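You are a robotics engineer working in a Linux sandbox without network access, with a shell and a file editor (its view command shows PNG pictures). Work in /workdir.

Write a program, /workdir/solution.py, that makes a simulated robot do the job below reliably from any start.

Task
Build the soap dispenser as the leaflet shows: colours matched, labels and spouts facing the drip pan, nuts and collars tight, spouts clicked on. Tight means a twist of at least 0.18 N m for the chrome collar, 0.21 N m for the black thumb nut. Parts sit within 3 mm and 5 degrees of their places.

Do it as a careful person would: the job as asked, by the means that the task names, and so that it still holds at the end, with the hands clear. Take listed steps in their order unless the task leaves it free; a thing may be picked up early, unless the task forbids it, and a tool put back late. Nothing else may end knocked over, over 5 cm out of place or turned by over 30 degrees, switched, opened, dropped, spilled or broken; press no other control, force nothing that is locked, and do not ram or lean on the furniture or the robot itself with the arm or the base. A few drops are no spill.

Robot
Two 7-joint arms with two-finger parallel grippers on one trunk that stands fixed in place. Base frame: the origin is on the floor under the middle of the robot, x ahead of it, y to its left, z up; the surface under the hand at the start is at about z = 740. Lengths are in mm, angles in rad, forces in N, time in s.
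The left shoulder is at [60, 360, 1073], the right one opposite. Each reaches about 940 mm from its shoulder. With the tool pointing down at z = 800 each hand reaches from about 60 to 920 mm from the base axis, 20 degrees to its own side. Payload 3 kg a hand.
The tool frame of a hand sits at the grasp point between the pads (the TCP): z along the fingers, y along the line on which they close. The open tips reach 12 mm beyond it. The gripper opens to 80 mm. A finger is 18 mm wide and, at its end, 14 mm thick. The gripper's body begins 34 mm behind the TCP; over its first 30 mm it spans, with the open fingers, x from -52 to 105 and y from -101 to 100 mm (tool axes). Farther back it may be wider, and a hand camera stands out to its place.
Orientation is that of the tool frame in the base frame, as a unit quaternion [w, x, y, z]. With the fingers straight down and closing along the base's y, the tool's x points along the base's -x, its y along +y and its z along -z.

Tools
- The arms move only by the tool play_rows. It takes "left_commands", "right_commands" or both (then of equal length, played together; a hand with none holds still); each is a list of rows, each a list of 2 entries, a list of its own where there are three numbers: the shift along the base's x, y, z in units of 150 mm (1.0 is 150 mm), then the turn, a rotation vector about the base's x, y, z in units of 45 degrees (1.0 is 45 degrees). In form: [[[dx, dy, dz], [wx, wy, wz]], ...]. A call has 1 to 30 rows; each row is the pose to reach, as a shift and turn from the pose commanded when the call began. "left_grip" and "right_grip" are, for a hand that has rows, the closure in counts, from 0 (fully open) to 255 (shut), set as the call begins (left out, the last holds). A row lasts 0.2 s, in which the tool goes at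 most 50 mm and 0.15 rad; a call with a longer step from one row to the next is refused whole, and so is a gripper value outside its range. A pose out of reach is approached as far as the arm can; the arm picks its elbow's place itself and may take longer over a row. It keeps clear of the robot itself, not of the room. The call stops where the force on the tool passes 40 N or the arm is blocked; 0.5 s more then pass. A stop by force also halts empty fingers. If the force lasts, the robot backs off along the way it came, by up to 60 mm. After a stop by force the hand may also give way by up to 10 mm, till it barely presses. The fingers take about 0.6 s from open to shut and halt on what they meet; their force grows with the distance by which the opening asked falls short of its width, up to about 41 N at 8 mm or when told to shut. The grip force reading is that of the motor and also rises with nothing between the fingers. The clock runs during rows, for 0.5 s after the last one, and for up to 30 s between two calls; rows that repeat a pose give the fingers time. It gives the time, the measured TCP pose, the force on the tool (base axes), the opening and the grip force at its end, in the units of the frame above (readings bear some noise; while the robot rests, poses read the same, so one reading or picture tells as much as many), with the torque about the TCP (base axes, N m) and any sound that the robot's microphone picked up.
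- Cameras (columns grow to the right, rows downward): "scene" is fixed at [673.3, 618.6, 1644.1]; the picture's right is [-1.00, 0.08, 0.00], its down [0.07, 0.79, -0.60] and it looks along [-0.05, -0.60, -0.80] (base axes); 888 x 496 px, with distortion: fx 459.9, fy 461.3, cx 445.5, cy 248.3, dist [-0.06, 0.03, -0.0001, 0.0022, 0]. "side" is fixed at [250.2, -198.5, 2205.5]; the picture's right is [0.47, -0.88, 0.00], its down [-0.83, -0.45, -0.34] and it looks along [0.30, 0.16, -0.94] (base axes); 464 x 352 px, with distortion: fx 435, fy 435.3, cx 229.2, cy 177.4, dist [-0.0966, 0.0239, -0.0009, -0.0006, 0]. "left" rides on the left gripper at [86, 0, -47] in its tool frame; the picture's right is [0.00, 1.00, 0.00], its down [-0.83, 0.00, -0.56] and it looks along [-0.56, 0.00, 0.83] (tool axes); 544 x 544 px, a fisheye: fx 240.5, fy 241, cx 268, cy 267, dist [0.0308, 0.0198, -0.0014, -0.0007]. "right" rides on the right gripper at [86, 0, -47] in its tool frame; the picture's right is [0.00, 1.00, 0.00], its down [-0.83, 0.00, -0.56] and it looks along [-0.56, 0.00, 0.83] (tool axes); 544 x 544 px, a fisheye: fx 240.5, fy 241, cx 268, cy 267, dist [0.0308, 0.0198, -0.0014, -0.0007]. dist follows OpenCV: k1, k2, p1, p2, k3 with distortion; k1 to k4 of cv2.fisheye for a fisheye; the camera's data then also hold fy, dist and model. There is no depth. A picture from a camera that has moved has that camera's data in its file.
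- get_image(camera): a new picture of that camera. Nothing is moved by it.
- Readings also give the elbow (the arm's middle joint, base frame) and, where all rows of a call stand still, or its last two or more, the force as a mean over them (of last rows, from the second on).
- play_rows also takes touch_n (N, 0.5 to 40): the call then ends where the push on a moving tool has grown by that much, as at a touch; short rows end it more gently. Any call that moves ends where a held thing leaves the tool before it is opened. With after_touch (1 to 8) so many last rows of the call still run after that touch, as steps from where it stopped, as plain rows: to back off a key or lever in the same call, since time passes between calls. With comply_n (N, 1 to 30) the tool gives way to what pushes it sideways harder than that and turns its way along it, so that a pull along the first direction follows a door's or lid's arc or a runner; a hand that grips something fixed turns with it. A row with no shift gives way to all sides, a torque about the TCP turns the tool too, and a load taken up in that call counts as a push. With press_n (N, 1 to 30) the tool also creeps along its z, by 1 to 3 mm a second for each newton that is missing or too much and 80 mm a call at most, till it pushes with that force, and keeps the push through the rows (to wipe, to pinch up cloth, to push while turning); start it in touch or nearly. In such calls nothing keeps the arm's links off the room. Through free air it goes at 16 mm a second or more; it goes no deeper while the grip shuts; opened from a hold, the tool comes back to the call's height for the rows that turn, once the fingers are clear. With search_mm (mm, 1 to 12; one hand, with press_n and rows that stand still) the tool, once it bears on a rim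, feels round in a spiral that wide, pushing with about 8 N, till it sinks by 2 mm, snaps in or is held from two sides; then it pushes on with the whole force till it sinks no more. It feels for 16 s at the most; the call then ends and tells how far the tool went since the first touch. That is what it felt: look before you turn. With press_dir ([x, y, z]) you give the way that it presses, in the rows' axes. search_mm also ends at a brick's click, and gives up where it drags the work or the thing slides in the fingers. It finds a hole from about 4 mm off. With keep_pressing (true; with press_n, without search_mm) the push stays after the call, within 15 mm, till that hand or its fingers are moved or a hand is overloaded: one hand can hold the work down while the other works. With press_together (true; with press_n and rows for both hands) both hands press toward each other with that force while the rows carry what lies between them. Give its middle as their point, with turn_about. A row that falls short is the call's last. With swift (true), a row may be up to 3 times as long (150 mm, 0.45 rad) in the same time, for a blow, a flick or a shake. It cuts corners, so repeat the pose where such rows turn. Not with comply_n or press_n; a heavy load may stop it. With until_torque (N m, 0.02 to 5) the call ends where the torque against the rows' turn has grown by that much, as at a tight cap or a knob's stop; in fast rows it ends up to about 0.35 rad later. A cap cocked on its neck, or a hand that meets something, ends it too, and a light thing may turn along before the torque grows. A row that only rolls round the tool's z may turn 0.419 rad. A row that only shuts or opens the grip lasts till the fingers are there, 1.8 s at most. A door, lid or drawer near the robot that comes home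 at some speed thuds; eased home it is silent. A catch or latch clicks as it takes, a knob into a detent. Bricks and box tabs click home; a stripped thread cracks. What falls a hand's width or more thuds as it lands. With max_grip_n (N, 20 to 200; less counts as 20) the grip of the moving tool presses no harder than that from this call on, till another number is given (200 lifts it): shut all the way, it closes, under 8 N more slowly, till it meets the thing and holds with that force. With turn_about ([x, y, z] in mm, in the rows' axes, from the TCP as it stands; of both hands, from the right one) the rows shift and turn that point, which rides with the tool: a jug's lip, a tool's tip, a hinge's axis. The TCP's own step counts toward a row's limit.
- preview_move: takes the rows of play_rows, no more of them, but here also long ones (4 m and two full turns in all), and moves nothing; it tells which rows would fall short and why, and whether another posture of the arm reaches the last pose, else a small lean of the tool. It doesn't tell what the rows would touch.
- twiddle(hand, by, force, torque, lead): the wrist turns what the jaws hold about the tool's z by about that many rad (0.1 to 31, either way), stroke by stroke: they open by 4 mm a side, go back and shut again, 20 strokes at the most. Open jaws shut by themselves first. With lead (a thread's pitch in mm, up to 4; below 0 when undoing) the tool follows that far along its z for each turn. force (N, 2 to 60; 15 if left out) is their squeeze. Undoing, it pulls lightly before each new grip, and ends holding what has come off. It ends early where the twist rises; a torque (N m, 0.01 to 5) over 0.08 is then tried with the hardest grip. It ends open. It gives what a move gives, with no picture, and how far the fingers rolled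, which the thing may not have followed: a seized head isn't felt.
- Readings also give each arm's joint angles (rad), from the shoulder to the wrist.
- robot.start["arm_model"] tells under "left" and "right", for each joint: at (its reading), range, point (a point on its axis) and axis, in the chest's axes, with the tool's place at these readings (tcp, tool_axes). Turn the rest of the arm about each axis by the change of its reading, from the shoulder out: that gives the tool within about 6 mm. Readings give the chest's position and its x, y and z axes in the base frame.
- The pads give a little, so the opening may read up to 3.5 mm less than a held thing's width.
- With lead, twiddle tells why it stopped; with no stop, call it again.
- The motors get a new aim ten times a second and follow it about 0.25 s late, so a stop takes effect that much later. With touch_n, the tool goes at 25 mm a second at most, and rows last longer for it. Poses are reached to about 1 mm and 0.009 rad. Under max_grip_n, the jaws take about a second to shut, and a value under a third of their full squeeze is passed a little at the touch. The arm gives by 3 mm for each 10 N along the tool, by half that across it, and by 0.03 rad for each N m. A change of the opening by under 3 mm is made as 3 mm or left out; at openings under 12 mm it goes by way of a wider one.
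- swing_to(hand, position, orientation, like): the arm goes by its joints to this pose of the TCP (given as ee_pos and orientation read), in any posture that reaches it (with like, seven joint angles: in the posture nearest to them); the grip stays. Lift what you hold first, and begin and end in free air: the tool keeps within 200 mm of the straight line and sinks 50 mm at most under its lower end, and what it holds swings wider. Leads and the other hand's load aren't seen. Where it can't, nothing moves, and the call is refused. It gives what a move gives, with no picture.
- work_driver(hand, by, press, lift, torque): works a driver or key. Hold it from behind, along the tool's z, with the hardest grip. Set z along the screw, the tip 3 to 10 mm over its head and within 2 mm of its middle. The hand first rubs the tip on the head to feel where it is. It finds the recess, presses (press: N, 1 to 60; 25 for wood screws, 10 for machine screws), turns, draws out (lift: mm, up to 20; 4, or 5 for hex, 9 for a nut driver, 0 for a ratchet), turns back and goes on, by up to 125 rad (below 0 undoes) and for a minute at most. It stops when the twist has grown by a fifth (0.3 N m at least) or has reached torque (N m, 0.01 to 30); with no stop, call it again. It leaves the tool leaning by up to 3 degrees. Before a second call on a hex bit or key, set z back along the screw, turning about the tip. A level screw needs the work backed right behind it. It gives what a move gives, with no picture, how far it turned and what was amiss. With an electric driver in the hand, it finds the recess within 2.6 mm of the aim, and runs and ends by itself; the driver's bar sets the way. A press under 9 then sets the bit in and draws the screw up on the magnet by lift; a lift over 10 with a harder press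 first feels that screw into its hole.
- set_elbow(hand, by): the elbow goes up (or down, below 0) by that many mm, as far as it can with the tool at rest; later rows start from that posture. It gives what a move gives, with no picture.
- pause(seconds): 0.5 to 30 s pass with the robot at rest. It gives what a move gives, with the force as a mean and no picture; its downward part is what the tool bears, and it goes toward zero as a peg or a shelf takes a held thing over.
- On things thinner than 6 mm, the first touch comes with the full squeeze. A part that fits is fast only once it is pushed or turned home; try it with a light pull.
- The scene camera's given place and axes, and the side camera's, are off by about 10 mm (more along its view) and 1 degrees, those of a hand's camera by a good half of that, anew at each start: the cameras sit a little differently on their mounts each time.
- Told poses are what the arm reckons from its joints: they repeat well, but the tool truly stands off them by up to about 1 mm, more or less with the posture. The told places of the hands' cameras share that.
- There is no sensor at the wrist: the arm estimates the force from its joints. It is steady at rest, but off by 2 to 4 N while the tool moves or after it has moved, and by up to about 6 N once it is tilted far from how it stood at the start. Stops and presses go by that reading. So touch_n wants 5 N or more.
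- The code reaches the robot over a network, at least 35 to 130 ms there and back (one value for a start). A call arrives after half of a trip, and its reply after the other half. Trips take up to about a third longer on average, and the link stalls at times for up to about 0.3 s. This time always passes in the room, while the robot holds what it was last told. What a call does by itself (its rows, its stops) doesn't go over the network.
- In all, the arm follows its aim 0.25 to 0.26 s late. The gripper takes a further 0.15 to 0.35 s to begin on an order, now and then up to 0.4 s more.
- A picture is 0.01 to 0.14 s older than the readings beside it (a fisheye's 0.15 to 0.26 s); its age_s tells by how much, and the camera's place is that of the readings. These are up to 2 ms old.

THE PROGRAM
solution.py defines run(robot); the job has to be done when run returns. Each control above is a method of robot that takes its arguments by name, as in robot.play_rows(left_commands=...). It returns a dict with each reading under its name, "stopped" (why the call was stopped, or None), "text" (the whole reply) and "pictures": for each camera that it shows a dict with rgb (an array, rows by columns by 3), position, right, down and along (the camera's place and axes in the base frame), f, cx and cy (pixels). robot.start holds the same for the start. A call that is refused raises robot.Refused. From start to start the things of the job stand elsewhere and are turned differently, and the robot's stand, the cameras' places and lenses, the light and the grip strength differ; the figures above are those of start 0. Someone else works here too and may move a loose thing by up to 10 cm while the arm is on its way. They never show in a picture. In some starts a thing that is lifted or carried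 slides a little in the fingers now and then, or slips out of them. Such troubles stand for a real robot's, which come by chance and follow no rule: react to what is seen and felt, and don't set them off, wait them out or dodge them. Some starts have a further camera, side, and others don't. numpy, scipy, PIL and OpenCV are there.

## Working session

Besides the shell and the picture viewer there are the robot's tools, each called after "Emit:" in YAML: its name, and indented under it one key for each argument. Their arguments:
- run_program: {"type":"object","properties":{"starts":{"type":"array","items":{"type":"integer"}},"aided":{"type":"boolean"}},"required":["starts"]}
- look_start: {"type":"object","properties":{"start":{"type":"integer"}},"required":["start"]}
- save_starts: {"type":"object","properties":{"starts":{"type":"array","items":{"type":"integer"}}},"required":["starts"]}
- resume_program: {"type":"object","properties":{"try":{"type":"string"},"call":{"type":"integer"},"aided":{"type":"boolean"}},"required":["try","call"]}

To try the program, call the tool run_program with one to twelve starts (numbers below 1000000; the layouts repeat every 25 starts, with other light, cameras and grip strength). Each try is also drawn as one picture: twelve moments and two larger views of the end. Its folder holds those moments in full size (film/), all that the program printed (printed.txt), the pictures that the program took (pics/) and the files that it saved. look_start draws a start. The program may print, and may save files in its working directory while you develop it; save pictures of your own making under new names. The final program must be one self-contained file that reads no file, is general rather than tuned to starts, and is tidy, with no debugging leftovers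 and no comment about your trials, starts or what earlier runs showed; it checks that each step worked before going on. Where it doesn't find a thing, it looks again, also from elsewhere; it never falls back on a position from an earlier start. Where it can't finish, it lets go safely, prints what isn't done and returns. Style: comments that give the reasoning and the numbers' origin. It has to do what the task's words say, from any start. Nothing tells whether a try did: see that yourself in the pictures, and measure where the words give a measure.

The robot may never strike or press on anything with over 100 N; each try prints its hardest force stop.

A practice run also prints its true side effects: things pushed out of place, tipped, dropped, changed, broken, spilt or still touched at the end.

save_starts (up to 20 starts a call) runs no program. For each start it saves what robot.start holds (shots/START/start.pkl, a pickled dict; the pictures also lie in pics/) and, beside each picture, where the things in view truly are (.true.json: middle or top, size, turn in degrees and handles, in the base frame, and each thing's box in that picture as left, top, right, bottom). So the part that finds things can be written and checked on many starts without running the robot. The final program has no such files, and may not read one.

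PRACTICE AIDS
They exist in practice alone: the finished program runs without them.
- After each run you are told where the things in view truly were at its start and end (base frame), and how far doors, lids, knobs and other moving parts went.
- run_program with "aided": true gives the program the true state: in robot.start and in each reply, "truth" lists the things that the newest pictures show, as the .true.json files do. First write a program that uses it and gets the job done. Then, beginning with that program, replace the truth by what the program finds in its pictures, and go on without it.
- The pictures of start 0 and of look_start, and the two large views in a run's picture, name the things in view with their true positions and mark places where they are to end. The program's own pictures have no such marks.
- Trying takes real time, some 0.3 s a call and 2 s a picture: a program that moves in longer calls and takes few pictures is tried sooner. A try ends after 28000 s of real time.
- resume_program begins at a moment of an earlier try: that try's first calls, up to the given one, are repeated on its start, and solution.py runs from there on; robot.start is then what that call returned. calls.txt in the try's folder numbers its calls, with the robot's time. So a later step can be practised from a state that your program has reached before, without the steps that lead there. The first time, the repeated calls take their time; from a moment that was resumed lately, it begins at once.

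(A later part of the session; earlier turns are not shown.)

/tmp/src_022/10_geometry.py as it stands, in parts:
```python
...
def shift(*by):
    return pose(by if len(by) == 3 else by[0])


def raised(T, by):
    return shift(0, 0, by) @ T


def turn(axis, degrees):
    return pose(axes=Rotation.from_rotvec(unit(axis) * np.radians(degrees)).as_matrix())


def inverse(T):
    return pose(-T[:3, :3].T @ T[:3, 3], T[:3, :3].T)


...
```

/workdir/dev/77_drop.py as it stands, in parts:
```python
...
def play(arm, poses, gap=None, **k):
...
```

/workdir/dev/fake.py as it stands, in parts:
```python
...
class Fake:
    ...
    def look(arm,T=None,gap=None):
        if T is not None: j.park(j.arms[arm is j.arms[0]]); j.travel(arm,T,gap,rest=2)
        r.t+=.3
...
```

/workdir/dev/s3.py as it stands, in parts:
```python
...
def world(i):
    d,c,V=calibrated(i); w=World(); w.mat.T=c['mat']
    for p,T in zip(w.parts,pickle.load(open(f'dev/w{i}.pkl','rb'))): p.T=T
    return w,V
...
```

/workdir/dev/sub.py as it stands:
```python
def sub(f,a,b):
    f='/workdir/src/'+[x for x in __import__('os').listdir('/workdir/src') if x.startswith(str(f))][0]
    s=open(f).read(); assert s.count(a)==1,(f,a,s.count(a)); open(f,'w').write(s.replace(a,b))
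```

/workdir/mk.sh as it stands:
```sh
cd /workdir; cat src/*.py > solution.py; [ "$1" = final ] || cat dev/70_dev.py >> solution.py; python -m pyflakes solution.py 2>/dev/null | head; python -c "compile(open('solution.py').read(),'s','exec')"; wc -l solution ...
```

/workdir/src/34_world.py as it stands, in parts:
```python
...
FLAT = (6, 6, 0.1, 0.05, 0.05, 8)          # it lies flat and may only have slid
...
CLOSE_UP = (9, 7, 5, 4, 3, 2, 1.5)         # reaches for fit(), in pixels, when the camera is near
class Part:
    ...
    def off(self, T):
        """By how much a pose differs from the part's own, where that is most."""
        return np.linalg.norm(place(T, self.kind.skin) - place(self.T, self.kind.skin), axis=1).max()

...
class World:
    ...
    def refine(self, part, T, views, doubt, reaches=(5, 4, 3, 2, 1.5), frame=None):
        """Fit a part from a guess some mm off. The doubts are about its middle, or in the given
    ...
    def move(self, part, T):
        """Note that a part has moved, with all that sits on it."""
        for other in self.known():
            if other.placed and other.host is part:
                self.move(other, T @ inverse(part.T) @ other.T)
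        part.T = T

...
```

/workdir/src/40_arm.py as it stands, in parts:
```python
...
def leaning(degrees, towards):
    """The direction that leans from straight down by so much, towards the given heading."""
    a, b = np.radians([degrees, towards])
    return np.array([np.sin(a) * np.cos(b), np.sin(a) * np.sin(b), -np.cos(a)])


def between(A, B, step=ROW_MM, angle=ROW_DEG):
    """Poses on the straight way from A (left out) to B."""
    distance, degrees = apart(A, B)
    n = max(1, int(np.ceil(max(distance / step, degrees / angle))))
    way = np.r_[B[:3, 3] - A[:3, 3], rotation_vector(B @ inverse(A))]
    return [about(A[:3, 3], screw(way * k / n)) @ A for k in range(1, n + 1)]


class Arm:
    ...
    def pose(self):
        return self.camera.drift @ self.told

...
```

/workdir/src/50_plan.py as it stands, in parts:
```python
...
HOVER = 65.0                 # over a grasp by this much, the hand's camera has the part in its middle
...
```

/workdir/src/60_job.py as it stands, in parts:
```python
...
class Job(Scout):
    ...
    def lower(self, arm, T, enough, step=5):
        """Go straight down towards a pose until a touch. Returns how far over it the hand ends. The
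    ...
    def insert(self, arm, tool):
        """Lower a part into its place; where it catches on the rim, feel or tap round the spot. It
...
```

```bash
cd /workdir && cat src/20_parts.py && cat src/40_arm.py
```

```text
# --------------------------------------------------------------------------------------------
# The kit. Sizes were measured in close-up pictures. A part's frame has z up and x away from the
# drip pan, as it sits in the dispenser.
# --------------------------------------------------------------------------------------------

TABLE, MAT = 740.0, 8.0                    # the table's height (from the task), the mat's thickness
PITCH, POSTS = 72.0, 130.0                 # from the middle pocket to the next, and to a post
POCKETS = {"green": PITCH, "orange": 0.0, "purple": -PITCH}      # as on the leaflet

# Where the kit's holders keep its parts, in the mat's frame.
HOLDERS = {"bar": [(123, 0, 12)], "tile": [(-120, y, 0) for y in (205, 275, 345)], "pump": [(110, y, 94) for y in (-230, -285, -340)]}

# Rows of points on a flask's label and on a tile's lettering; and the four turns that leave the
# part's outline as it is, but not its label.
LABELS = {"flask": (np.array([[(-24.5, y, z) for y in np.linspace(-10, 10, 7)] for z in np.linspace(38, 71, 9)]),
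                    np.array([turn(Z, 90 * k) for k in range(4)])),
          "tile": (np.array([[(-2.0, y, z) for y in np.linspace(-16, 16, 33)] for z in (17, 18, 19)]),
                   np.array([np.eye(4)] + [about((0, 0, 14), turn(axis, 180)) for axis in (Z, X, Y)]))}

# By how much a threaded part turns and sinks till it is tight, the thread's pitch, the TCP's height over
# the tight part (the pads then cover it from first to last), its width, and the twist asked for (N m).
THREADS = {"nut": types.SimpleNamespace(turn=2200, sink=9.4, pitch=1.5, height=16, width=27, twist=0.21),
           "collar": types.SimpleNamespace(turn=730, sink=5.5, pitch=2.75, height=18, width=34, twist=0.18)}


def hand_solids(gap):
    """The gripper in its tool frame: fingers (the first four solids), body, camera and wrist."""
    s = Shape()
    for side in (np.eye(4), turn(Z, 180)):
        s.block((-9, gap / 2, -7), (9, gap / 2 + 14.5, 12.25), frame=side)
        s.block((-10.5, gap / 2 + 1, -36), (10.5, gap / 2 + 26, -7), frame=side)
    s.block((-22, -102, -110), (22, 102, -34))
    s.block((-52, -17, -78), (-22, 17, -42))
    s.block((-45, -45, -210), (45, 45, -105), is_round=True)
    s.block((22, -17, -80), (105, 17, -47))
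    return s.solids


def pads_shape():
    """The outline of the two black pads at full opening, as the hand's camera sees it."""
    s = Shape(1)
    for side in (1, -1):
        corners = np.array([(8.8, 43, 9.5), (8.8, 49.6, 9.5), (8.8, 49.6, -4.95),
                            (-10.35, 49.6, -4.95), (-10.35, 43, -4.95)]) * (1, side, 1)
        for a, b in zip(corners, corners[1:]):
            s.line(a + unit(b - a), b - unit(b - a), X - Z, Z - X)
    return s


def mat_shape():
    s = Shape(12)
    s.box((-160, -390, -MAT), (160, 390, 0), foot=False)
    return s


def bench_shape():
    """In the mat's frame: the table, the mat, and what is fixed on and beside it."""
    s = Shape()
    s.block((-194, -594, -60), (420, 594, -MAT))
    s.block((-160, -390, -MAT), (160, 390, 0))
    s.block((90, -368, 90), (130, -202, 94))                     # the pump rack
    for y in (-368, -206):
        s.block((90, y, 0), (130, y + 4, 90))
    for y in (205, 275, 345):                                    # tile holders
        s.block((-125, y - 25, 0), (-115, y + 25, 9))
    for y in (-100, 100):                                        # the bar's rests
        s.block((105, y - 5, 0), (141, y + 5, 12))
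    for y in (-215, -280, -345):                                 # pegs
        s.block((22, y - 3, 0), (28, y + 3, 9), is_round=True)
    s.block((72, 426, -MAT), (360, 610, 70))                     # the tub of cloths
    s.block((95, 440, 70), (330, 595, 85))
    s.block((-600, -700, -60), (-165, -605, 600))                # the wall to the robot's right
    return s


def leaflet_shape():
    """An A3 sheet on a stand that slopes by 60 degrees, with 10 mm to spare at each side."""
    s = Shape(12)
    s.box((0, -220, -5), (305, 220, 1), frame=turn(Y, -60))
    s.block((-5, -220, 0), (5, 220, 8))
    return s


def base_shape():
    s = Shape(5)
    s.box((-100.4, -146.2, -12), (31.1, 146.2, 0), 1, crease=False)
    for y in POCKETS.values():
        for k in range(4):
            wall = shift(0, y, 0) @ turn(Z, 90 * k)
            s.block((25, -27.6, 0), (27.6, 27.6, 20.5), frame=wall)      # its flared lip shows no sharp edge
        for x in (-40, -32):                                     # the walls of the tile's slot
            s.block((x, y - 25, 0), (x + 2, y + 25, 10))
    for k, (u, v) in enumerate([(24.5, 96), (96, 24.5)] * 2):                    # the rim round the pan
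        s.block((u, -v, 0), (u + 2, v, 5), frame=shift(-70, 0, 0) @ turn(Z, 90 * k))
    for y in (-POSTS, POSTS):
        s.spacing = 4
        s.cylinder(8, 0, 90, centre=(0, y), ends=(1,))
        s.spacing = 2
        s.cylinder(4, 90, 107, 0.5, centre=(0, y), ends=(1,))
    return s


def bar_shape():
    s = Shape(5)
    s.box((-21, -145, 0), (21, 145, 5), 0.3, solid=False)
    s.spacing = 3
    for y in POCKETS.values():
        s.ring(13, 5, 1, -1, centre=(0, y))
    for y in (-POSTS, POSTS):
        s.ring(4.2, 5, 1, -1, centre=(0, y))
    for x in (-21, 13):
        s.block((x, -145, 0), (x + 8, 145, 5))
    for y0, y1 in ((-145, -85.5), (-58.5, -13.5), (13.5, 58.5), (85.5, 145)):
        s.block((-13, y0, 0), (13, y1, 5))
    return s


def pan_shape():
    """Its short ends have their points closer together: they alone tell where it is along its length."""
    s = Shape()
    s.block((-23.5, -95, 0), (23.5, 95, 4), 1)
    for k, (u, v) in enumerate([(23.5, 95), (95, 23.5)] * 2):
        R, s.spacing = turn(Z, 90 * k), 2 if k % 2 else 4
        s.block((u - 2.5, -v, 0), (u, v, 14), 1, R)
        for x, z, side, up, radius in ((u - 1, 13.2, X, Z, 1), (u - 1, 1, X, -Z, 1), (u - 2.5, 14.2, -X, Z, 0)):
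            s.line(place(R, (x, 5.5 - v, z)), place(R, (x, v - 5.5, z)), place(R, side), up, radius, crease=not radius)
    return s


def grid_shape():
    s = Shape(6)
    for x in np.linspace(-18, 18, 5):
        s.box((x - 1.5, -87, 0), (x + 1.5, 87, 8), foot=abs(x) > 17)
    s.spacing = 2
    for y in (-91, -2, 87):
        s.box((-19.5, y, 0), (19.5, y + 4, 8), foot=y != -2)
    s.box((-2, -12, 8), (2, 12, 20), foot=False)
    return s


def tile_shape():
    s = Shape(2)
    s.box((-2, -22, 0), (2, 22, 28), 0.5, crease=False)
    return s


def flask_shape():
    """Its corners, its foot and its shoulder are each rounded by another radius."""
    s = Shape(3)
    s.block((-24, -24, 0), (24, 24, 90), 5)
    for R in (turn(Z, 90 * k) for k in range(4)):
        for a, b, face, radius in (((17, 17, 3), (17, 17, 84), Y, 7), ((22, -17, 2), (22, 17, 2), -Z, 2), ((19, -17, 85), (19, 17, 85), Z, 5)):
            s.line(place(R, a), place(R, b), place(R, X), place(R, face), radius, crease=False)
    s.spacing = 2
    s.cylinder(12, 90, 111, 0.7, ends=(1,))
    s.ring(8.5, 111, 1, -1)
    return s


def pump_shape():
    """The origin is under the flange."""
    s = Shape(1.5)
    s.cylinder(4, 11, 31, 0.5, ends=(1,))
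    s.cylinder(7, 2, 11, 0.5, ends=(1,))
    s.cylinder(12, 0, 2, 0.3)
    s.spacing = 3
    s.cylinder(7.5, -26, 0, ends=(-1,))
    s.cylinder(2.5, -90, -26, ends=())
    return s


class CollarShape(Shape):
    """Chrome shows only where it mirrors the room and not the mat, which is on the face that is up.
    Where that is its round side, the room is drawn out into streaks along the axis."""

    def __init__(self):
        super().__init__(2)
        self.block((-17, -17, 0), (17, 17, 17), 1, is_round=True)
        self.ring(16, 18, 1)
        self.ring(7.6, 18, 1, -1)
        self.flipped, self.lying = Shape(2), Shape(2)
        self.flipped.ring(16.5, 0, -1)
        self.flipped.ring(14, 0, -1, -1)
        self.lying.ring(14, 0, -1, -1)
        self.lying.ring(8, 18, 1, -1)
        for k, out in enumerate(np.array([turn(Z, 7.5 * k)[:3, 0] for k in range(48)])):
            self.lying.add(16.7 * out + np.outer((0, 18), Z), np.cross(Z, out), out, out)
            if k % 2:
                self.lying.line(17 * out + 3 * Z, 17 * out + 15 * Z, out, out)

    def contour(self, T, eye):
        return (super() if T[2, 2] > 0.6 else self.flipped if T[2, 2] < -0.6 else self.lying).contour(T, eye)


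def nut_shape():
    """A knurled disc on a hub."""
    s = Shape(2)
    s.cylinder(8.7, 0, 4, ends=(-1,))
    s.cylinder(13.1, 4, 16.2, 0.5)
    s.ring(4.2, 16.2, 1, -1)
    s.ring(4.2, 0, -1, -1)
    return s


def spout_shape():
    s = Shape(2)
    s.cylinder(11.5, 0, 23.2, 1)
    s.ring(4.5, 0, -1, -1)
    s.box((-57.5, -3.8, -3.3), (-10, 3.8, 3.3), 0.7, shift(0, 0, 19.2) @ turn(Y, -4.2), crease=False)
    return s


class Kind:
    """What is known of a kind of part.

    entry: how far over its place it can first catch on a rim. fold: in how many turns about z it
    is the same part (0: in any turn); looks: the same for its outline alone. lying: the turns that
    bring it to rest in other ways than upright. seen: the evidence that it has to reach, which is
    more than other things of the kit give for its shape.
    """

    def __init__(self, name, shape, entry=0.0, fold=1, looks=None, tone=None, lying=(), seen=0.3):
        self.name, self.shape, self.entry, self.fold, self.tone, self.seen = name, shape, entry, fold, tone, seen
        self.looks = fold if looks is None else looks
        self.label, self.likes = LABELS.get(name, (None, np.eye(4)[None]))
        self.skin = shape.solids.skin(3 if np.ptp(shape.edges[:, :3]) < 350 else 40)
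        self.middle = (self.skin.min(0) + self.skin.max(0)) / 2
        self.radius = np.linalg.norm(self.skin - self.middle, axis=1).max()
        self.rests = [self.resting(R) for R in (np.eye(4), *lying)]
        self.stands = name not in ("tile", "pump")               # these need a holder to stay upright
        # Outside its holder a pump can only lie, but a tile that drops straight may stay on its edge.
        self.unheld = {"tile": self.rests[:3], "pump": self.rests[1:]}.get(name, self.rests)

    def resting(self, R):
        """The pose that is turned so and has its lowest point at height 0."""
        return shift(0, 0, -place(R, self.skin)[:, 2].min()) @ R

    def nearest_rest(self, T):
        """The way of resting that is nearest to a pose, be it turned about its z to a like outline."""
        spins = np.arange(self.looks) * 360 / self.looks if self.looks else [heading(T[2]) - 90]
        return max((rest @ turn(Z, -spin) for rest in self.rests for spin in spins), key=lambda rest: rest[2, :3] @ T[2, :3])

    def levelled(self, T):
        """The pose, tipped about the part's middle onto its nearest side."""
        return about(place(T, self.middle), swing((T @ inverse(self.nearest_rest(T)))[:3, 2], Z)) @ T


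KINDS = {kind.name: kind for kind in (
    Kind("leaflet", leaflet_shape()),
    Kind("base", base_shape()),
    Kind("pan", pan_shape(), 5, 2, seen=0.55),
    Kind("grid", grid_shape(), 10.5, 2, seen=0.37),
    Kind("tile", tile_shape(), 8, 1, 2, lying=[turn(Y, 90), turn(Y, -90), turn(Y, 180)]),
    Kind("flask", flask_shape(), 21, 1, 4, lying=[turn(X, 90)]),
    Kind("bar", bar_shape(), 21, 2, seen=0.5),
    Kind("nut", nut_shape(), 3.5, 0, tone="black", lying=[turn(X, 90), turn(X, 180)]),
    Kind("pump", pump_shape(), 26, 0, lying=[turn(X, 84)], seen=0.42),
    Kind("collar", CollarShape(), 9, 0, lying=[turn(X, 90), turn(X, 180)], seen=0.5),
    # On its side a spout rests on its cylinder and the tip of its arm; upside down, on its top.
    Kind("spout", spout_shape(), 11, lying=[turn(Y, -8) @ turn(X, 90), turn(Y, -8) @ turn(X, -90), turn(X, 180)]))}


# --------------------------------------------------------------------------------------------
# The arms.
# --------------------------------------------------------------------------------------------

DOWN = turn(Y, 180)          # fingers straight down, the camera on the robot's side
ROW_MM, ROW_DEG, ROWS = 48.0, 8.3, 30      # a little under play_rows' 50 mm and 0.15 rad


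def tool_at(position, yaw=0.0, pointing=-Z):
    """A tool pose: turned by yaw about the vertical, then leaned to point the given way."""
    return shift(position) @ swing(-Z, pointing) @ turn(Z, yaw) @ DOWN


def leaning(degrees, towards):
    """The direction that leans from straight down by so much, towards the given heading."""
    a, b = np.radians([degrees, towards])
    return np.array([np.sin(a) * np.cos(b), np.sin(a) * np.sin(b), -np.cos(a)])


def between(A, B, step=ROW_MM, angle=ROW_DEG):
    """Poses on the straight way from A (left out) to B."""
    distance, degrees = apart(A, B)
    n = max(1, int(np.ceil(max(distance / step, degrees / angle))))
    way = np.r_[B[:3, 3] - A[:3, 3], rotation_vector(B @ inverse(A))]
    return [about(A[:3, 3], screw(way * k / n)) @ A for k in range(1, n + 1)]


class Arm:
    """One arm: what it can reach, and its moves. All arms share the latest readings."""

    # From arm_model: shoulder to elbow and elbow to wrist, the wrist's offset from the tool's
    # axis, how far behind the TCP that is, and the forearm's slant against its own joint axis.
    UPPER, FORE, OFFSET, BEHIND, SLANT = 326.6, 392.8, 88.0, 207.0, 12.1

    def __init__(self, robot, readings, name, model):
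        self.robot, self.readings, self.name = robot, readings, name
        self.side = 1 if name == "left" else -1
        self.shoulder = np.add(readings["chest position"], model["point"][1])
        self.last_joint = np.array(model["range"][6])
        self.camera = Camera()
        self.view = None                   # its camera's latest picture
        self.part = self.hold = None       # what it holds, and that part's pose in the tool's frame
        self.width = 0.0                   # of that part, between the pads
        self.heard = ""                    # the sounds that came with its moves

    def read(self, key):
        return self.readings[f"{self.name}_{key}"]

    @property
    def told(self):
        w, *v = self.read("orientation")
        return pose(self.read("ee_pos"), Rotation.from_quat([*v, w]).as_matrix())

    @property
    def pose(self):
        return self.camera.drift @ self.told

    @property
    def gap(self):
        return self.read("finger_gap")

    @property
    def holding(self):
        """The opening may read 3.5 mm under a held thing's width; empty jaws shut to 0."""
        return max(self.width - 4.5, 0.8) < self.gap < self.width + 2.5 and self.read("finger_force") > 8

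    @property
    def clicked(self):
        """Whether a part was heard to click on, and not to come off again."""
        return self.heard.rfind("snap") > self.heard.rfind("pop")

    def twist(self, T):
        """The tool's yaw against the arm's own plane, which the last joint has to make up."""
        x, z = T[..., :3, 0], T[..., :3, 2]
        level = x - (x[..., 2:] / (z[..., 2:] - 1.000001)) * (z - Z)
        out = T[..., :3, 3] - self.BEHIND * z - self.shoulder
        degrees = np.degrees(np.arctan2(-level[..., 1], -level[..., 0]) - np.arctan2(out[..., 1], out[..., 0]))
        middle = self.side * np.degrees(self.last_joint.mean())
        return middle + wrap(degrees - middle)

    def posture(self, T):
        """For tool poses: mm of reach to spare, degrees to spare at the wrist, the wrist's place."""
        z = T[..., :3, 2]
        out = T[..., :3, 3] - self.BEHIND * z - self.shoulder
        across = out - z * (out * z).sum(-1, keepdims=True)
        wrist = out - self.OFFSET * unit(across)
        span = np.linalg.norm(wrist, axis=-1)
        spare = self.UPPER + self.FORE - span
        cosine = (span ** 2 + self.FORE ** 2 - self.UPPER ** 2) / (2 * span * self.FORE)
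        forearm = np.degrees(np.arcsin(wrist[..., 2] / span) - np.arccos(np.clip(cosine, -1, 1))) - self.SLANT
        pitch = np.degrees(np.arctan2(z[..., 2], (z * unit(out * [1, 1, 0])).sum(-1)))
        pitch = np.where(pitch > 0, pitch - 360, pitch)
        lean = np.degrees(np.arccos(np.clip(-z[..., 2], -1, 1)))
        # A lean is partly made by the forearm's roll, which uses up some of the last joint's range.
        half = np.degrees(np.ptp(self.last_joint)) / 2
        roll = half - np.abs(self.twist(T) - self.side * np.degrees(self.last_joint.mean())) - 0.3 * lean
        # The sixth joint lets the tool point up to 33 degrees beyond the forearm.
        return spare, np.minimum(roll, 33 - (pitch - forearm)), wrist + self.shoulder

    def reaches(self, T, spare=2.5):
        """Within 15 degrees of a joint's end the arm starts to give up position for turn."""
        length, degrees, _ = self.posture(T)
        return (length >= spare) & (degrees >= 15)

    def drawn_in(self, T, spare=2.5):
        """The pose, moved towards the shoulder as far as it takes to bring it within reach."""
        for _ in range(3):
            T = shift(unit((self.shoulder - T[:3, 3]) * [1, 1, 0]) * max(spare - self.posture(T)[0], 0)) @ T
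        return T

    def sweep(self, A, B, lane=np.inf):
        """Poses from A (left out) to B through free air: the long way round where the wrist needs
        it, and drawn in towards the shoulder where the straight way is out of reach. Between its
        ends, the way keeps to the robot's side of the lane (an x)."""
        twists, length = (self.twist(A), self.twist(B)), np.linalg.norm(B[:3, 3] - A[:3, 3])
        n = max(1, length / ROW_MM, abs(twists[1] - twists[0]) / 20, angle_between(A[:3, 2], B[:3, 2]) / 10)
        share = np.linspace(0, 1, 4 * int(np.ceil(n)) + 1)
        wanted = min(12, self.posture(A)[0], self.posture(B)[0])
        fine = [A]
        for s in share[1:-1]:
            point = A[:3, 3] * (1 - s) + B[:3, 3] * s
            # It bends into the lane by a radius of 60 mm or more, which the rows cut by 5 mm at most.
            point[0] -= max(point[0] - lane, 0) * np.prod(1 - np.exp(-length / 25 * np.array([s, 1 - s])))
            T = tool_at(point, 0, A[:3, 2] * (1 - s) + B[:3, 2] * s)
            fine.append(self.drawn_in(T @ turn(Z, self.twist(T) - twists[0] * (1 - s) - twists[1] * s), wanted))
        return self.pace(fine + [B])

    @staticmethod
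    def pace(fine):
        """Rows as long as are allowed, evenly along a finely given way."""
        steps = [apart(A, B) for A, B in zip(fine, fine[1:])]
        time = np.cumsum([0] + [max(d / ROW_MM, a / ROW_DEG, 1e-9) for d, a in steps])
        rows = []
        for t in np.linspace(0, time[-1], int(np.ceil(time[-1])) + 1)[1:]:
            k = min(np.searchsorted(time, t), len(time) - 1)
            A, B = fine[k - 1], fine[k]
            way = np.r_[B[:3, 3] - A[:3, 3], rotation_vector(B @ inverse(A))]
            rows.append(about(A[:3, 3], screw(way * (t - time[k - 1]) / (time[k] - time[k - 1]))) @ A)
        return rows

    def play(self, poses, gap=None, **options):
        """Go through the poses. Returns why the arm stopped, or None. The rows are reckoned from the
        measured pose, which takes out what the arm fell short by; under load its aim stays ahead.
        No pose is asked for that is out of reach: it could pull the elbow through straight."""
        origin, poses = self.pose, [self.drawn_in(T, 0.5) for T in poses]
        for first in range(0, len(poses), ROWS):
            batch = poses[first:first + ROWS]
            rows = [[((T[:3, 3] - origin[:3, 3]) / 150).tolist(),
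                     (rotation_vector(T @ inverse(origin)) / (np.pi / 4)).tolist()] for T in batch]
            if gap is not None:
                options[self.name + "_grip"] = int(round(255 * (1 - gap / 80)))
            reply = self.robot.play_rows(**{self.name + "_commands": rows}, **options)
            self.readings.update(reply)
            self.heard += reply.get("heard") or ""
            if reply["stopped"]:
                return reply["stopped"]
            origin = batch[-1]
        return None

    def line(self, T, step=ROW_MM, rest=0, **options):
        return self.play(between(self.pose, T, step) + [T] * rest, **options)

    def roll(self, degrees, step, pitch, **options):
        """Turn clockwise about the vertical, sinking with a thread. No error in the pose is taken
        out: against a part that is held, that would drag the base along."""
        start, angles = self.pose, np.linspace(0, degrees, int(np.ceil(abs(degrees) / step)) + 1)[1:]
        return self.play([shift(0, 0, -pitch * a / 360) @ about(start[:3, 3], turn(Z, -a)) @ start for a in angles], **options)

    def grip(self, gap, **options):
        """A jolt as a finger touches something can stop the call, and the fingers with it: they are then sent on."""
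        if self.play([self.pose], gap=gap, **options):
            self.play([self.pose], gap=gap, **options)

    def feel(self):
        """Press down and feel round in a spiral. Returns whether what is held sank into its place."""
        return "sank" in (self.play([self.pose] * 3, press_n=8, search_mm=3, press_dir=[0, 0, -1]) or "")

    @property
    def skew(self):
        """How far the upper arm is rolled (rad). posture() takes the elbow to be straight up, at 0."""
        return abs(self.read("joint angles")[2])

    def raise_elbow(self):
        """The arm's own choice lets the elbow wander off in the course of many moves, and the
        forearm could then lean on the wall. This brings it most of the way up, the tool at rest."""
        with contextlib.suppress(self.robot.Refused):
            self.readings.update(self.robot.set_elbow(hand=self.name, by=300))

    def straighten(self):
        """Take the posture with the elbow straight up. The tool strays meanwhile, so this needs free air."""
        pose = dict(position=self.read("ee_pos"), orientation=self.read("orientation"))
        self.readings.update(self.robot.swing_to(hand=self.name, like=[-0.6, 0.1, 0, 2.1, 0, 1, -0.6], **pose))
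```

```bash
cd /workdir && cat dev/t3.py && cat src/55_scout.py
```

```text
# pan/grid: fits from hops along their length, at the first approach
exec(open('/workdir/dev/rec.py').read())
import sys
for a in sys.argv[1:]:
    run,name,ty=a.split(':'); R=Run(run); w=R.w
    f=[f for f in R.fits if f[0]=='approach' and w.parts[f[1]].name==name][0]; part,view=R.state(f)
    T0=f[4]; old=w.best_views(part,T0,[R.view(n) for n in range(2,18)])
    ends=copy.copy(part.shape); e=part.shape.edges
    print(a,'est y %.1f'%T0[1,3])
    for views,tag in (([view,*old],'all'),([view],'one')):
        s=''
        for dy in (-6,-4.5,-3,-1.5,0,1.5,3,4.5,6):
            ev,T=w.refine(part,shift(dy*T0[:3,1]*np.sign(T0[1,1]))@T0,views,FLAT,(3,2,1.5))
            s+=' %.1f:%.3f'%(T[1,3]-float(ty),ev)
        print('  ',tag,s)


# --------------------------------------------------------------------------------------------
# Getting about, and looking for things.
# --------------------------------------------------------------------------------------------

HIGH = TABLE + 160           # an empty hand travels with its tips over a flask, wherever that is put


class Trouble(Exception):
    """A step did not go as it should. The message tells what was seen or felt."""


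class Slip(Trouble):
    def __init__(self):
        super().__init__("it slipped out of the fingers")


class Missing(Trouble):
    """A part was looked for everywhere in vain."""


class Scout:
    """Moves the hands through free air, and keeps the world up to date with their cameras."""

    # For the left hand, from the mat's middle: x, y, height, yaw, lean and its heading. The right
    # hand does the same mirrored. Together they see each spot of the table from several sides.
    SURVEY = ((-75, 130, 212, 0, 0, 0), (-35, 70, 202, -10, 22, 0), (-65, 400, 222, 20, 0, 0),
              (-15, 330, 222, 70, 12, 90), (5, 330, 227, -90, 0, 0), (-75, 130, 187, -90, 25, -90),
              (-65, 220, 197, -140, 22, 90), (15, 190, 237, -180, 0, 0))

    def __init__(self, robot):
        self.robot, self.readings, self.world = robot, dict(robot.start), World()
        self.arms = [Arm(robot, self.readings, name, robot.start["arm_model"][name]) for name in ("left", "right")]
        self.planner = Planner(self.world, self.arms)
        self.surveys = 0

    def travel(self, arm, T, gap=None, rest=0, again=True):
        if arm.skew > 0.4:
            arm.raise_elbow()
        if self.world.mat.T is None:
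            rows = arm.sweep(arm.pose, T)
        elif arm.part:
            # A load is carried low, unless something whose place isn't known may be in its way.
            load = place(arm.hold, arm.part.kind.skin[::len(arm.part.kind.skin) // 200 + 1])
            hanging = -(load @ T[2, :3]).min()
            rows = self.planner.route(arm, T, load, HIGH - 30 + hanging if self.missing() else 0)
        else:
            rows = self.planner.route(arm, T, lowest=HIGH)
        stopped = arm.play(rows + [T] * rest, gap)
        if arm.part and not arm.holding:
            raise Slip()
        if apart(arm.pose, T)[0] > 5:
            if stopped or not again:
                raise Trouble(f"the {arm.name} hand did not get there ({stopped})")
            # Nothing was in its way, so a joint is at its end. High up, the arm can change its posture.
            arm.line(raised(arm.pose, max(1020 - arm.pose[2, 3], 0)))
            arm.straighten()
            self.travel(arm, T, gap, rest, again=False)

    def park(self, arm):
        """Out of the other arm's way, and clear of the table and the wall."""
        T = tool_at((470, arm.side * 430, 1020))
        if self.world.mat.T is not None:
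            T = tool_at((520, 670 if arm.side > 0 else self.world.mat.T[1, 3] - 470, 1030))
        if max(apart(arm.pose, T)) > 5:
            self.travel(arm, T)
        if arm.skew > 0.35:
            arm.straighten()

    def look(self, arm, T=None, gap=None):
        """A picture from where the hand is, or from a pose. A picture is up to 0.26 s old, so the
        hand rests for two rows first."""
        if T is not None:
            self.park(self.arms[arm is self.arms[0]])
            self.travel(arm, T, gap, rest=2)
        arm.view = View(self.robot.get_image(camera=arm.name)["pictures"][arm.name], arm.camera, arm.told, arm.gap)
        return arm.view

    def survey(self):
        """Pictures of the whole table; each time from somewhat other places."""
        views, (dx, dy, spin) = [], ((0, 0, 0), (-40, -60, 25), (25, 50, -25))[self.surveys % 3]
        self.surveys += 1
        for arm in self.arms:
            for x, y, z, yaw, lean, towards in self.SURVEY:
                T = tool_at(place(self.world.mat.T, (x + dx, arm.side * (y + dy), z)), arm.side * (yaw + spin), leaning(lean, arm.side * towards))
                T = arm.drawn_in(T, 12)
                if arm.reaches(T):
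                    views.append(self.look(arm, T, 80))
        return views

    def missing(self):
        return [part for part in self.world.parts
                if part.T is None and part not in (self.world.leaflet, *(arm.part for arm in self.arms))]

    def search_table(self, views, strict=1.0):
        x, y, _ = self.world.mat.T[:3, 3]
        self.world.search(self.missing(), views, (x - 203, y - 570), (x + 262, y + 570), strict)
        self.find_labels(views)

    def find_labels(self, views):
        for part in self.world.known():
            if part.faces is not None:
                self.world.find_label(part, views)

    def begin(self):
        """Find the mat, learn from it how the cameras sit, and find the kit."""
        world, views = self.world, []
        for x, y, z in ((470, 430, 1020), (560, 250, 1080), (620, 400, 1080)):
            views += [self.look(arm, tool_at((x, arm.side * y, z))) for arm in self.arms]
            if world.find_mat(views) > 0.25:
                break
            world.mat.T = None
        else:
            raise Trouble("the mat is not to be seen")
        views, mat, base, bar = self.survey(), world.mat, world.base, world.bar
        calibrate(views, [mat], lambda thing: Solids(), (30, 20, 12, 8, 5, 4), "teal")
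        calibrate(views, [mat], lambda thing: Solids(), (5, 4, 3, 3, 2))
        # The kit comes with the base in the mat's middle and with the bar, the tiles and the pumps
        # in their holders. That is tried first; what isn't seen there is searched for like the rest.
        base.T, bar.T = mat.T @ shift(35, 0, 12), world.holders(bar)[0]
        others = lambda thing: world.solids(thing)
        calibrate(views, [mat, base, bar], others, (5, 4, 4, 3, 3, 2.5, 2, 2))
        for arm in self.arms:
            centre_on_pads(arm.camera, views)
        calibrate(views, [mat, base, bar], others, (4, 3, 2.5, 2, 2), mounts=False)
        world.find_leaflet(views)
        for part in (base, bar, *world.tiles, *world.pumps):
            for T in world.holders(part) if part.T is None else [part.T]:
                near = world.best_views(part, T, views)
                evidence, T = world.refine(part, T, near, FLAT) if near else (0, T)
                part.T = None
                if evidence > part.kind.seen:
                    part.find(T, near)
                    break
        self.search_table(views)

    def look_round(self, points, count, heights, normals=None, without=None):
        """Pictures of the points from different sides, with the TCP at any of the heights. Points
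        with normals are on a face, which may well be hidden from every side."""
        world, centre, choices = self.world, points.mean(0), []
        others, relief = world.solids(without), world.relief()
        for arm in self.arms:
            tools = np.array([arm.drawn_in(tool_at((*centre[:2], z), yaw) @ shift(back, 0, 0), 10)
                              for yaw in range(0, 360, 30) for z in heights for back in (0, 45)])
            room = np.isfinite(self.planner.cost(arm, raised(tools, -15), 70, 90, 15, relief))
            for T in tools[room]:
                view = arm.view.moved(T)
                sight = view.eye - points
                square_on = 1 if normals is None else np.maximum((unit(sight) * normals).sum(1) - 0.25, 0)
                worth = (view.sees(points) & ~others.hide(points, view.eye, 2)) * square_on / (sight ** 2).sum(1)
                if worth.any():
                    choices.append([worth, unit(view.eye - centre), arm, T])
        if not choices and normals is None:
            raise Trouble("no camera can get a view of it")
        chosen, need = [], np.ones(len(points))
        while choices and len(chosen) < count:
            # What has been seen matters less from then on, and a change of arms takes time.
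            best = max(choices, key=lambda c: c[0] @ need * (1 if any(c[2] is d[2] for d in chosen) else 0.7))
            chosen.append(best)
            need[best[0] > 0] *= 0.5
            choices = [c for c in choices if angle_between(c[1], best[1]) > 28]
        return [self.look(arm, T, 80) for _, _, arm, T in sorted(chosen, key=lambda c: (c[2] is not chosen[0][2], c[2].twist(c[3])))]

    def review(self, point, strict=1.0):
        """Look at all that is within reach of a drop or of someone's 10 cm from a point. What is
        no longer where it was is searched for there, with all else that is missing."""
        world = self.world
        spots = np.array([(point[0] + x, point[1] + y, 0) for x in range(-120, 121, 40) for y in range(-120, 121, 40)], float)
        spots[:, 2] = world.relief().at(spots) + 8
        views = self.look_round(spots[spots[:, 2] > TABLE], 5, (HIGH, HIGH + 45))
        self.confirm([part for part in world.known() if np.linalg.norm((part.middle - point)[:2]) < 120 + part.kind.radius], views)
        world.search([part for part in self.missing() if part.last is not None], views, point[:2] - 200, point[:2] + 200, strict)
        self.find_labels(views)

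    def confirm(self, parts, views):
        """Fit parts anew. Those count as lost whose place is well in view and bears no sign of them."""
        world = self.world
        if world.base in parts and world.base.placed:
            evidence, T = world.refine_base(views)
            if evidence > world.base.kind.seen and world.base.off(T) > 1:
                world.move(world.base, T)
        for part in parts:
            near = world.best_views(part, part.T, views)
            if near and part not in (world.base, world.leaflet) and not world.locked(part):
                evidence, T = world.refine(part, part.T, near, SNUG if part.placed else FLAT)
                if evidence > part.kind.seen:
                    if not part.placed and part.off(T) > 2:
                        part.T, part.views, part.inspected = T, near, False
                elif evidence < (0.4 if part.placed else 0.8) * part.kind.seen and world.witness(part, T, near)[1] > 30:
                    part.lose()

    def measure_hosts(self, part):
        """Measure from several sides where the base stands, and the part on it that this one goes on."""
        world, base = self.world, self.world.base
        points = place(base.T, base.shape.edges[::10, :3])
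        views = self.look_round(np.vstack([points, place(part.seat, part.shape.edges[::10, :3])]), 4, (HIGH, HIGH + 45), without=base)
        evidence, T = world.refine_base(views)
        if evidence < base.kind.seen:
            # What stands on the base is left out of the search for it, and then moved with it.
            views = self.survey()
            with world.supposing({other: None for other in world.known() if other.placed}):
                world.search([base], views, points.mean(0)[:2] - 280, points.mean(0)[:2] + 280)
                T = base.T
            if T is None:
                raise Missing("the base is nowhere to be seen")
        world.move(base, T)
        if part.host is not base and not self.perched(part.host, views):
            world.move(part.host, world.refine(part.host, part.host.T, views, SNUG)[1])

    def perched(self, part, views):
        """Whether this is the pan or the grid, caught on the rim round its place. It then has to be put in anew."""
        T = self.world.refine_perched(part, views) if part in (self.world.pan, self.world.grid) else None
        if T is not None:
            part.T, part.views, part.inspected, part.placed, part.fitted = T, views, True, False, False
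        return T is not None

    def find(self, part):
        """Look for a lost part: first round the place where it was, then over the whole table. The
        second time a fainter sign of it will do, as it is looked at closely before it is touched."""
        for strict in (1.0, 0.7):
            if part.T is None and part.last is not None:
                self.review(place(part.last, part.kind.middle), strict)
            if part.T is None:
                self.search_table(self.survey(), strict)
        if part.T is None:
            raise Missing("it is nowhere to be seen")

    def close_ups(self, part):
        top = place(part.T, part.kind.skin)[:, 2].max()
        return self.look_round(place(part.T, part.shape.edges[::len(part.shape.edges) // 20 + 1, :3]), 3,
                               top + np.array([45, 80, 120, 160]), without=part)

    def inspect(self, part, views=None):
        """How a part leans or lies is only told well enough from close by."""
        views, middle, wide = views or self.close_ups(part), part.middle, 45 + part.kind.radius
        part.last, part.T = part.T, None
        self.world.search([part], views, middle[:2] - wide, middle[:2] + wide, 0.85)
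        if part.T is None:
            part.ghosts.append(middle)
            part.lose()
            raise Trouble("it is not where it was")
        part.inspected = len(views) > 1
        self.find_labels(views)

    def look_at_face(self, part, face):
        """A picture of the place where the label is if the part has this pose."""
        points = place(face, part.kind.label.reshape(-1, 3)[::4])
        return self.look_round(points, 1, points[:, 2].mean() + np.array([40, 80, 125]), -face[:3, 0], part)

    def look_for_label(self, part):
        """Look at the places that have not been seen well, until the label is found."""
        for face in part.T @ part.kind.likes:
            k = np.abs(part.T @ part.kind.likes - face).sum((1, 2)).argmin()      # the pose turns as more is seen
            if part.faces is not None and part.faces[k, 1] < 0.15:
                self.find_labels(self.look_at_face(part, face))
```

```bash
cd /workdir && cp -r src src_026 && python - <<'EOF'
import sys; sys.path.insert(0,'dev')
from sub import sub
sub(60, '''TOUCH = 6.0                  # N: over the 4 N by which the force reading errs in a move
''', '''TOUCH = 6.0                  # N: over the 4 N by which the force reading errs in a move

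# A part that catches on a rim is most likely off in the way that pictures tell worst. For each mm
# of the pattern in which it is then tapped: mm along its x and y, and degrees about its z.
TAPS = {"pan": (1, 1.7, 0.3), "grid": (1, 1.7, 0.3), "tile": (1.5, 0.3, 0.7), "flask": (1, 1, 2)}
''')
sub(60, '''        view = self.look(move.arm, raised(move.start @ move.grasp, HOVER), move.opening)
        # One picture tells distance and turn poorly; the earlier ones make up for that.
        T = self.world.refine(part, part.T, [view, *part.views], FLAT, CLOSE_UP)[1]
        if part.kind.fold == 0 and part.upright:                 # a round part keeps the turn it was given
            T = shift(T[:3, 3] - part.T[:3, 3]) @ part.T
        evidence, moved = self.world.evidence(part, T, [view]), part.off(T)
''', '''        world, view = self.world, self.look(move.arm, raised(move.start @ move.grasp, HOVER), move.opening)
        # One picture tells distance and turn poorly; the earlier ones make up for that.
        views = [view, *part.views]
        T = world.refine(part, part.T, views, FLAT, CLOSE_UP)[1]
        if part in (world.pan, world.grid):                      # their ends have like edges some 3 mm apart
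            T = max((world.refine(part, T @ shift(0, y, 0), views, FLAT, (3, 2, 1.5))[1] for y in (0, -3, 3)),
                    key=lambda fitted: world.evidence(part, fitted, [view]))
        if part.kind.fold == 0 and part.upright:                 # a round part keeps the turn it was given
            T = shift(T[:3, 3] - part.T[:3, 3]) @ part.T
        evidence, moved = world.evidence(part, T, [view]), part.off(T)
''')
sub(60, '''        how = [view], (0.7, 0.3, 4, 0.3, 5, 0.5), CLOSE_UP, pose(arm.pose[:3, 3], axes)
''', '''        tip = 1 if part in self.world.tiles else 5               # too little of a tile shows to tell that
        how = [view], (0.7, 0.3, 4, 0.3, tip, 0.5), CLOSE_UP, pose(arm.pose[:3, 3], axes)
''')
sub(60, '''        kind = arm.part.kind
        self.lower(arm, raised(tool, kind.entry + 3), 1)
        taps = [(0, 0)] + [(radius, 180 + 60 * k + 30 * ring) for ring, radius in enumerate((1.1, 2.2)) for k in range(6)]
        for radius, towards in taps:
            aim = shift(radius * leaning(90, towards)) @ tool
            if radius:
''', '''        kind = arm.part.kind
        self.lower(arm, raised(tool, kind.entry + 3), 1)
        taps = [(0, 0, 0)] + [(radius, 180 + 60 * k + 30 * ring, spin) for ring, radius in enumerate((1.1, 2.2))
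                              for k, spin in enumerate((0, 1, -1, 0, -1, 1))]
        for radius, towards, spin in taps:
            x, y, degrees = radius * np.r_[leaning(90, towards)[:2], spin] * TAPS.get(kind.name, (1, 1, 0))
            aim = tool @ arm.hold @ shift(x, y, 0) @ turn(Z, degrees) @ inverse(arm.hold)
            if radius:
''')
sub(60, '''            # Feeling round bears on the rim all the while, so it is only for small parts that go onto the base itself.
            if not radius and allowed <= over < kind.entry + 5 and kind.name in ("tile", "nut"):
''', '''            # Feeling round bears on the rim all the while, which only a nut on its post stands well.
            if not radius and allowed <= over < kind.entry + 5 and kind.name == "nut":
''')
sub(60, '''        if evidence < part.kind.seen or part.felt or part in (world.pan, world.grid):
''', '''        if evidence < part.kind.seen or part.felt or part in (world.pan, world.grid, *world.tiles):
''')
sub(60, '''        if evidence > 0.8 * part.kind.seen:
            part.T = T
''', '''        # A tile's slot has edges like its own, so for it more is asked than for the other parts.
        if evidence > (1.3 if part in world.tiles else 0.8) * part.kind.seen:
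            part.T = T
''')
sub(20, '''turn(Y, -90), turn(Y, 180)]),''', '''turn(Y, -90), turn(Y, 180)], seen=0.38),''')
sub(34, '''fits[degrees][0] - 0.04 * (degrees != 0''', '''fits[degrees][0] - 0.08 * (degrees != 0''')
EOF
bash mk.sh && timeout 400 python dev/fake.py 3 2>&1 | tail -8
```

```text
2604 solution.py
3 t 1079 calls 531 cpu 70 (8.0, 498, ['approach', 'advance']) spoR* barR* flaL* nutL*
```

```bash
cd /workdir && python - <<'EOF'
import sys; sys.path.insert(0,'dev')
from sub import sub
sub(60, '''            if radius:
                arm.play([raised(arm.pose, 3), raised(aim, arm.pose[2, 3] + 3 - aim[2, 3])])
''', '''            if radius:                     # what is to be turned has to be clear of the rim
                height = max(arm.pose[2, 3] + 3, aim[2, 3] + (kind.entry + 1) * (kind.name in TAPS))
                lifted, above = (raised(T, height - T[2, 3]) for T in (arm.pose, aim))
                arm.play([lifted] + between(lifted, above))
''')
EOF
bash mk.sh && timeout 400 python dev/fake.py 3 2>&1 | tail -8
```

```text
2606 solution.py
3 t 1079 calls 531 cpu 62 (8.0, 498, ['approach', 'advance']) spoR* barR* flaL* nutL*
```

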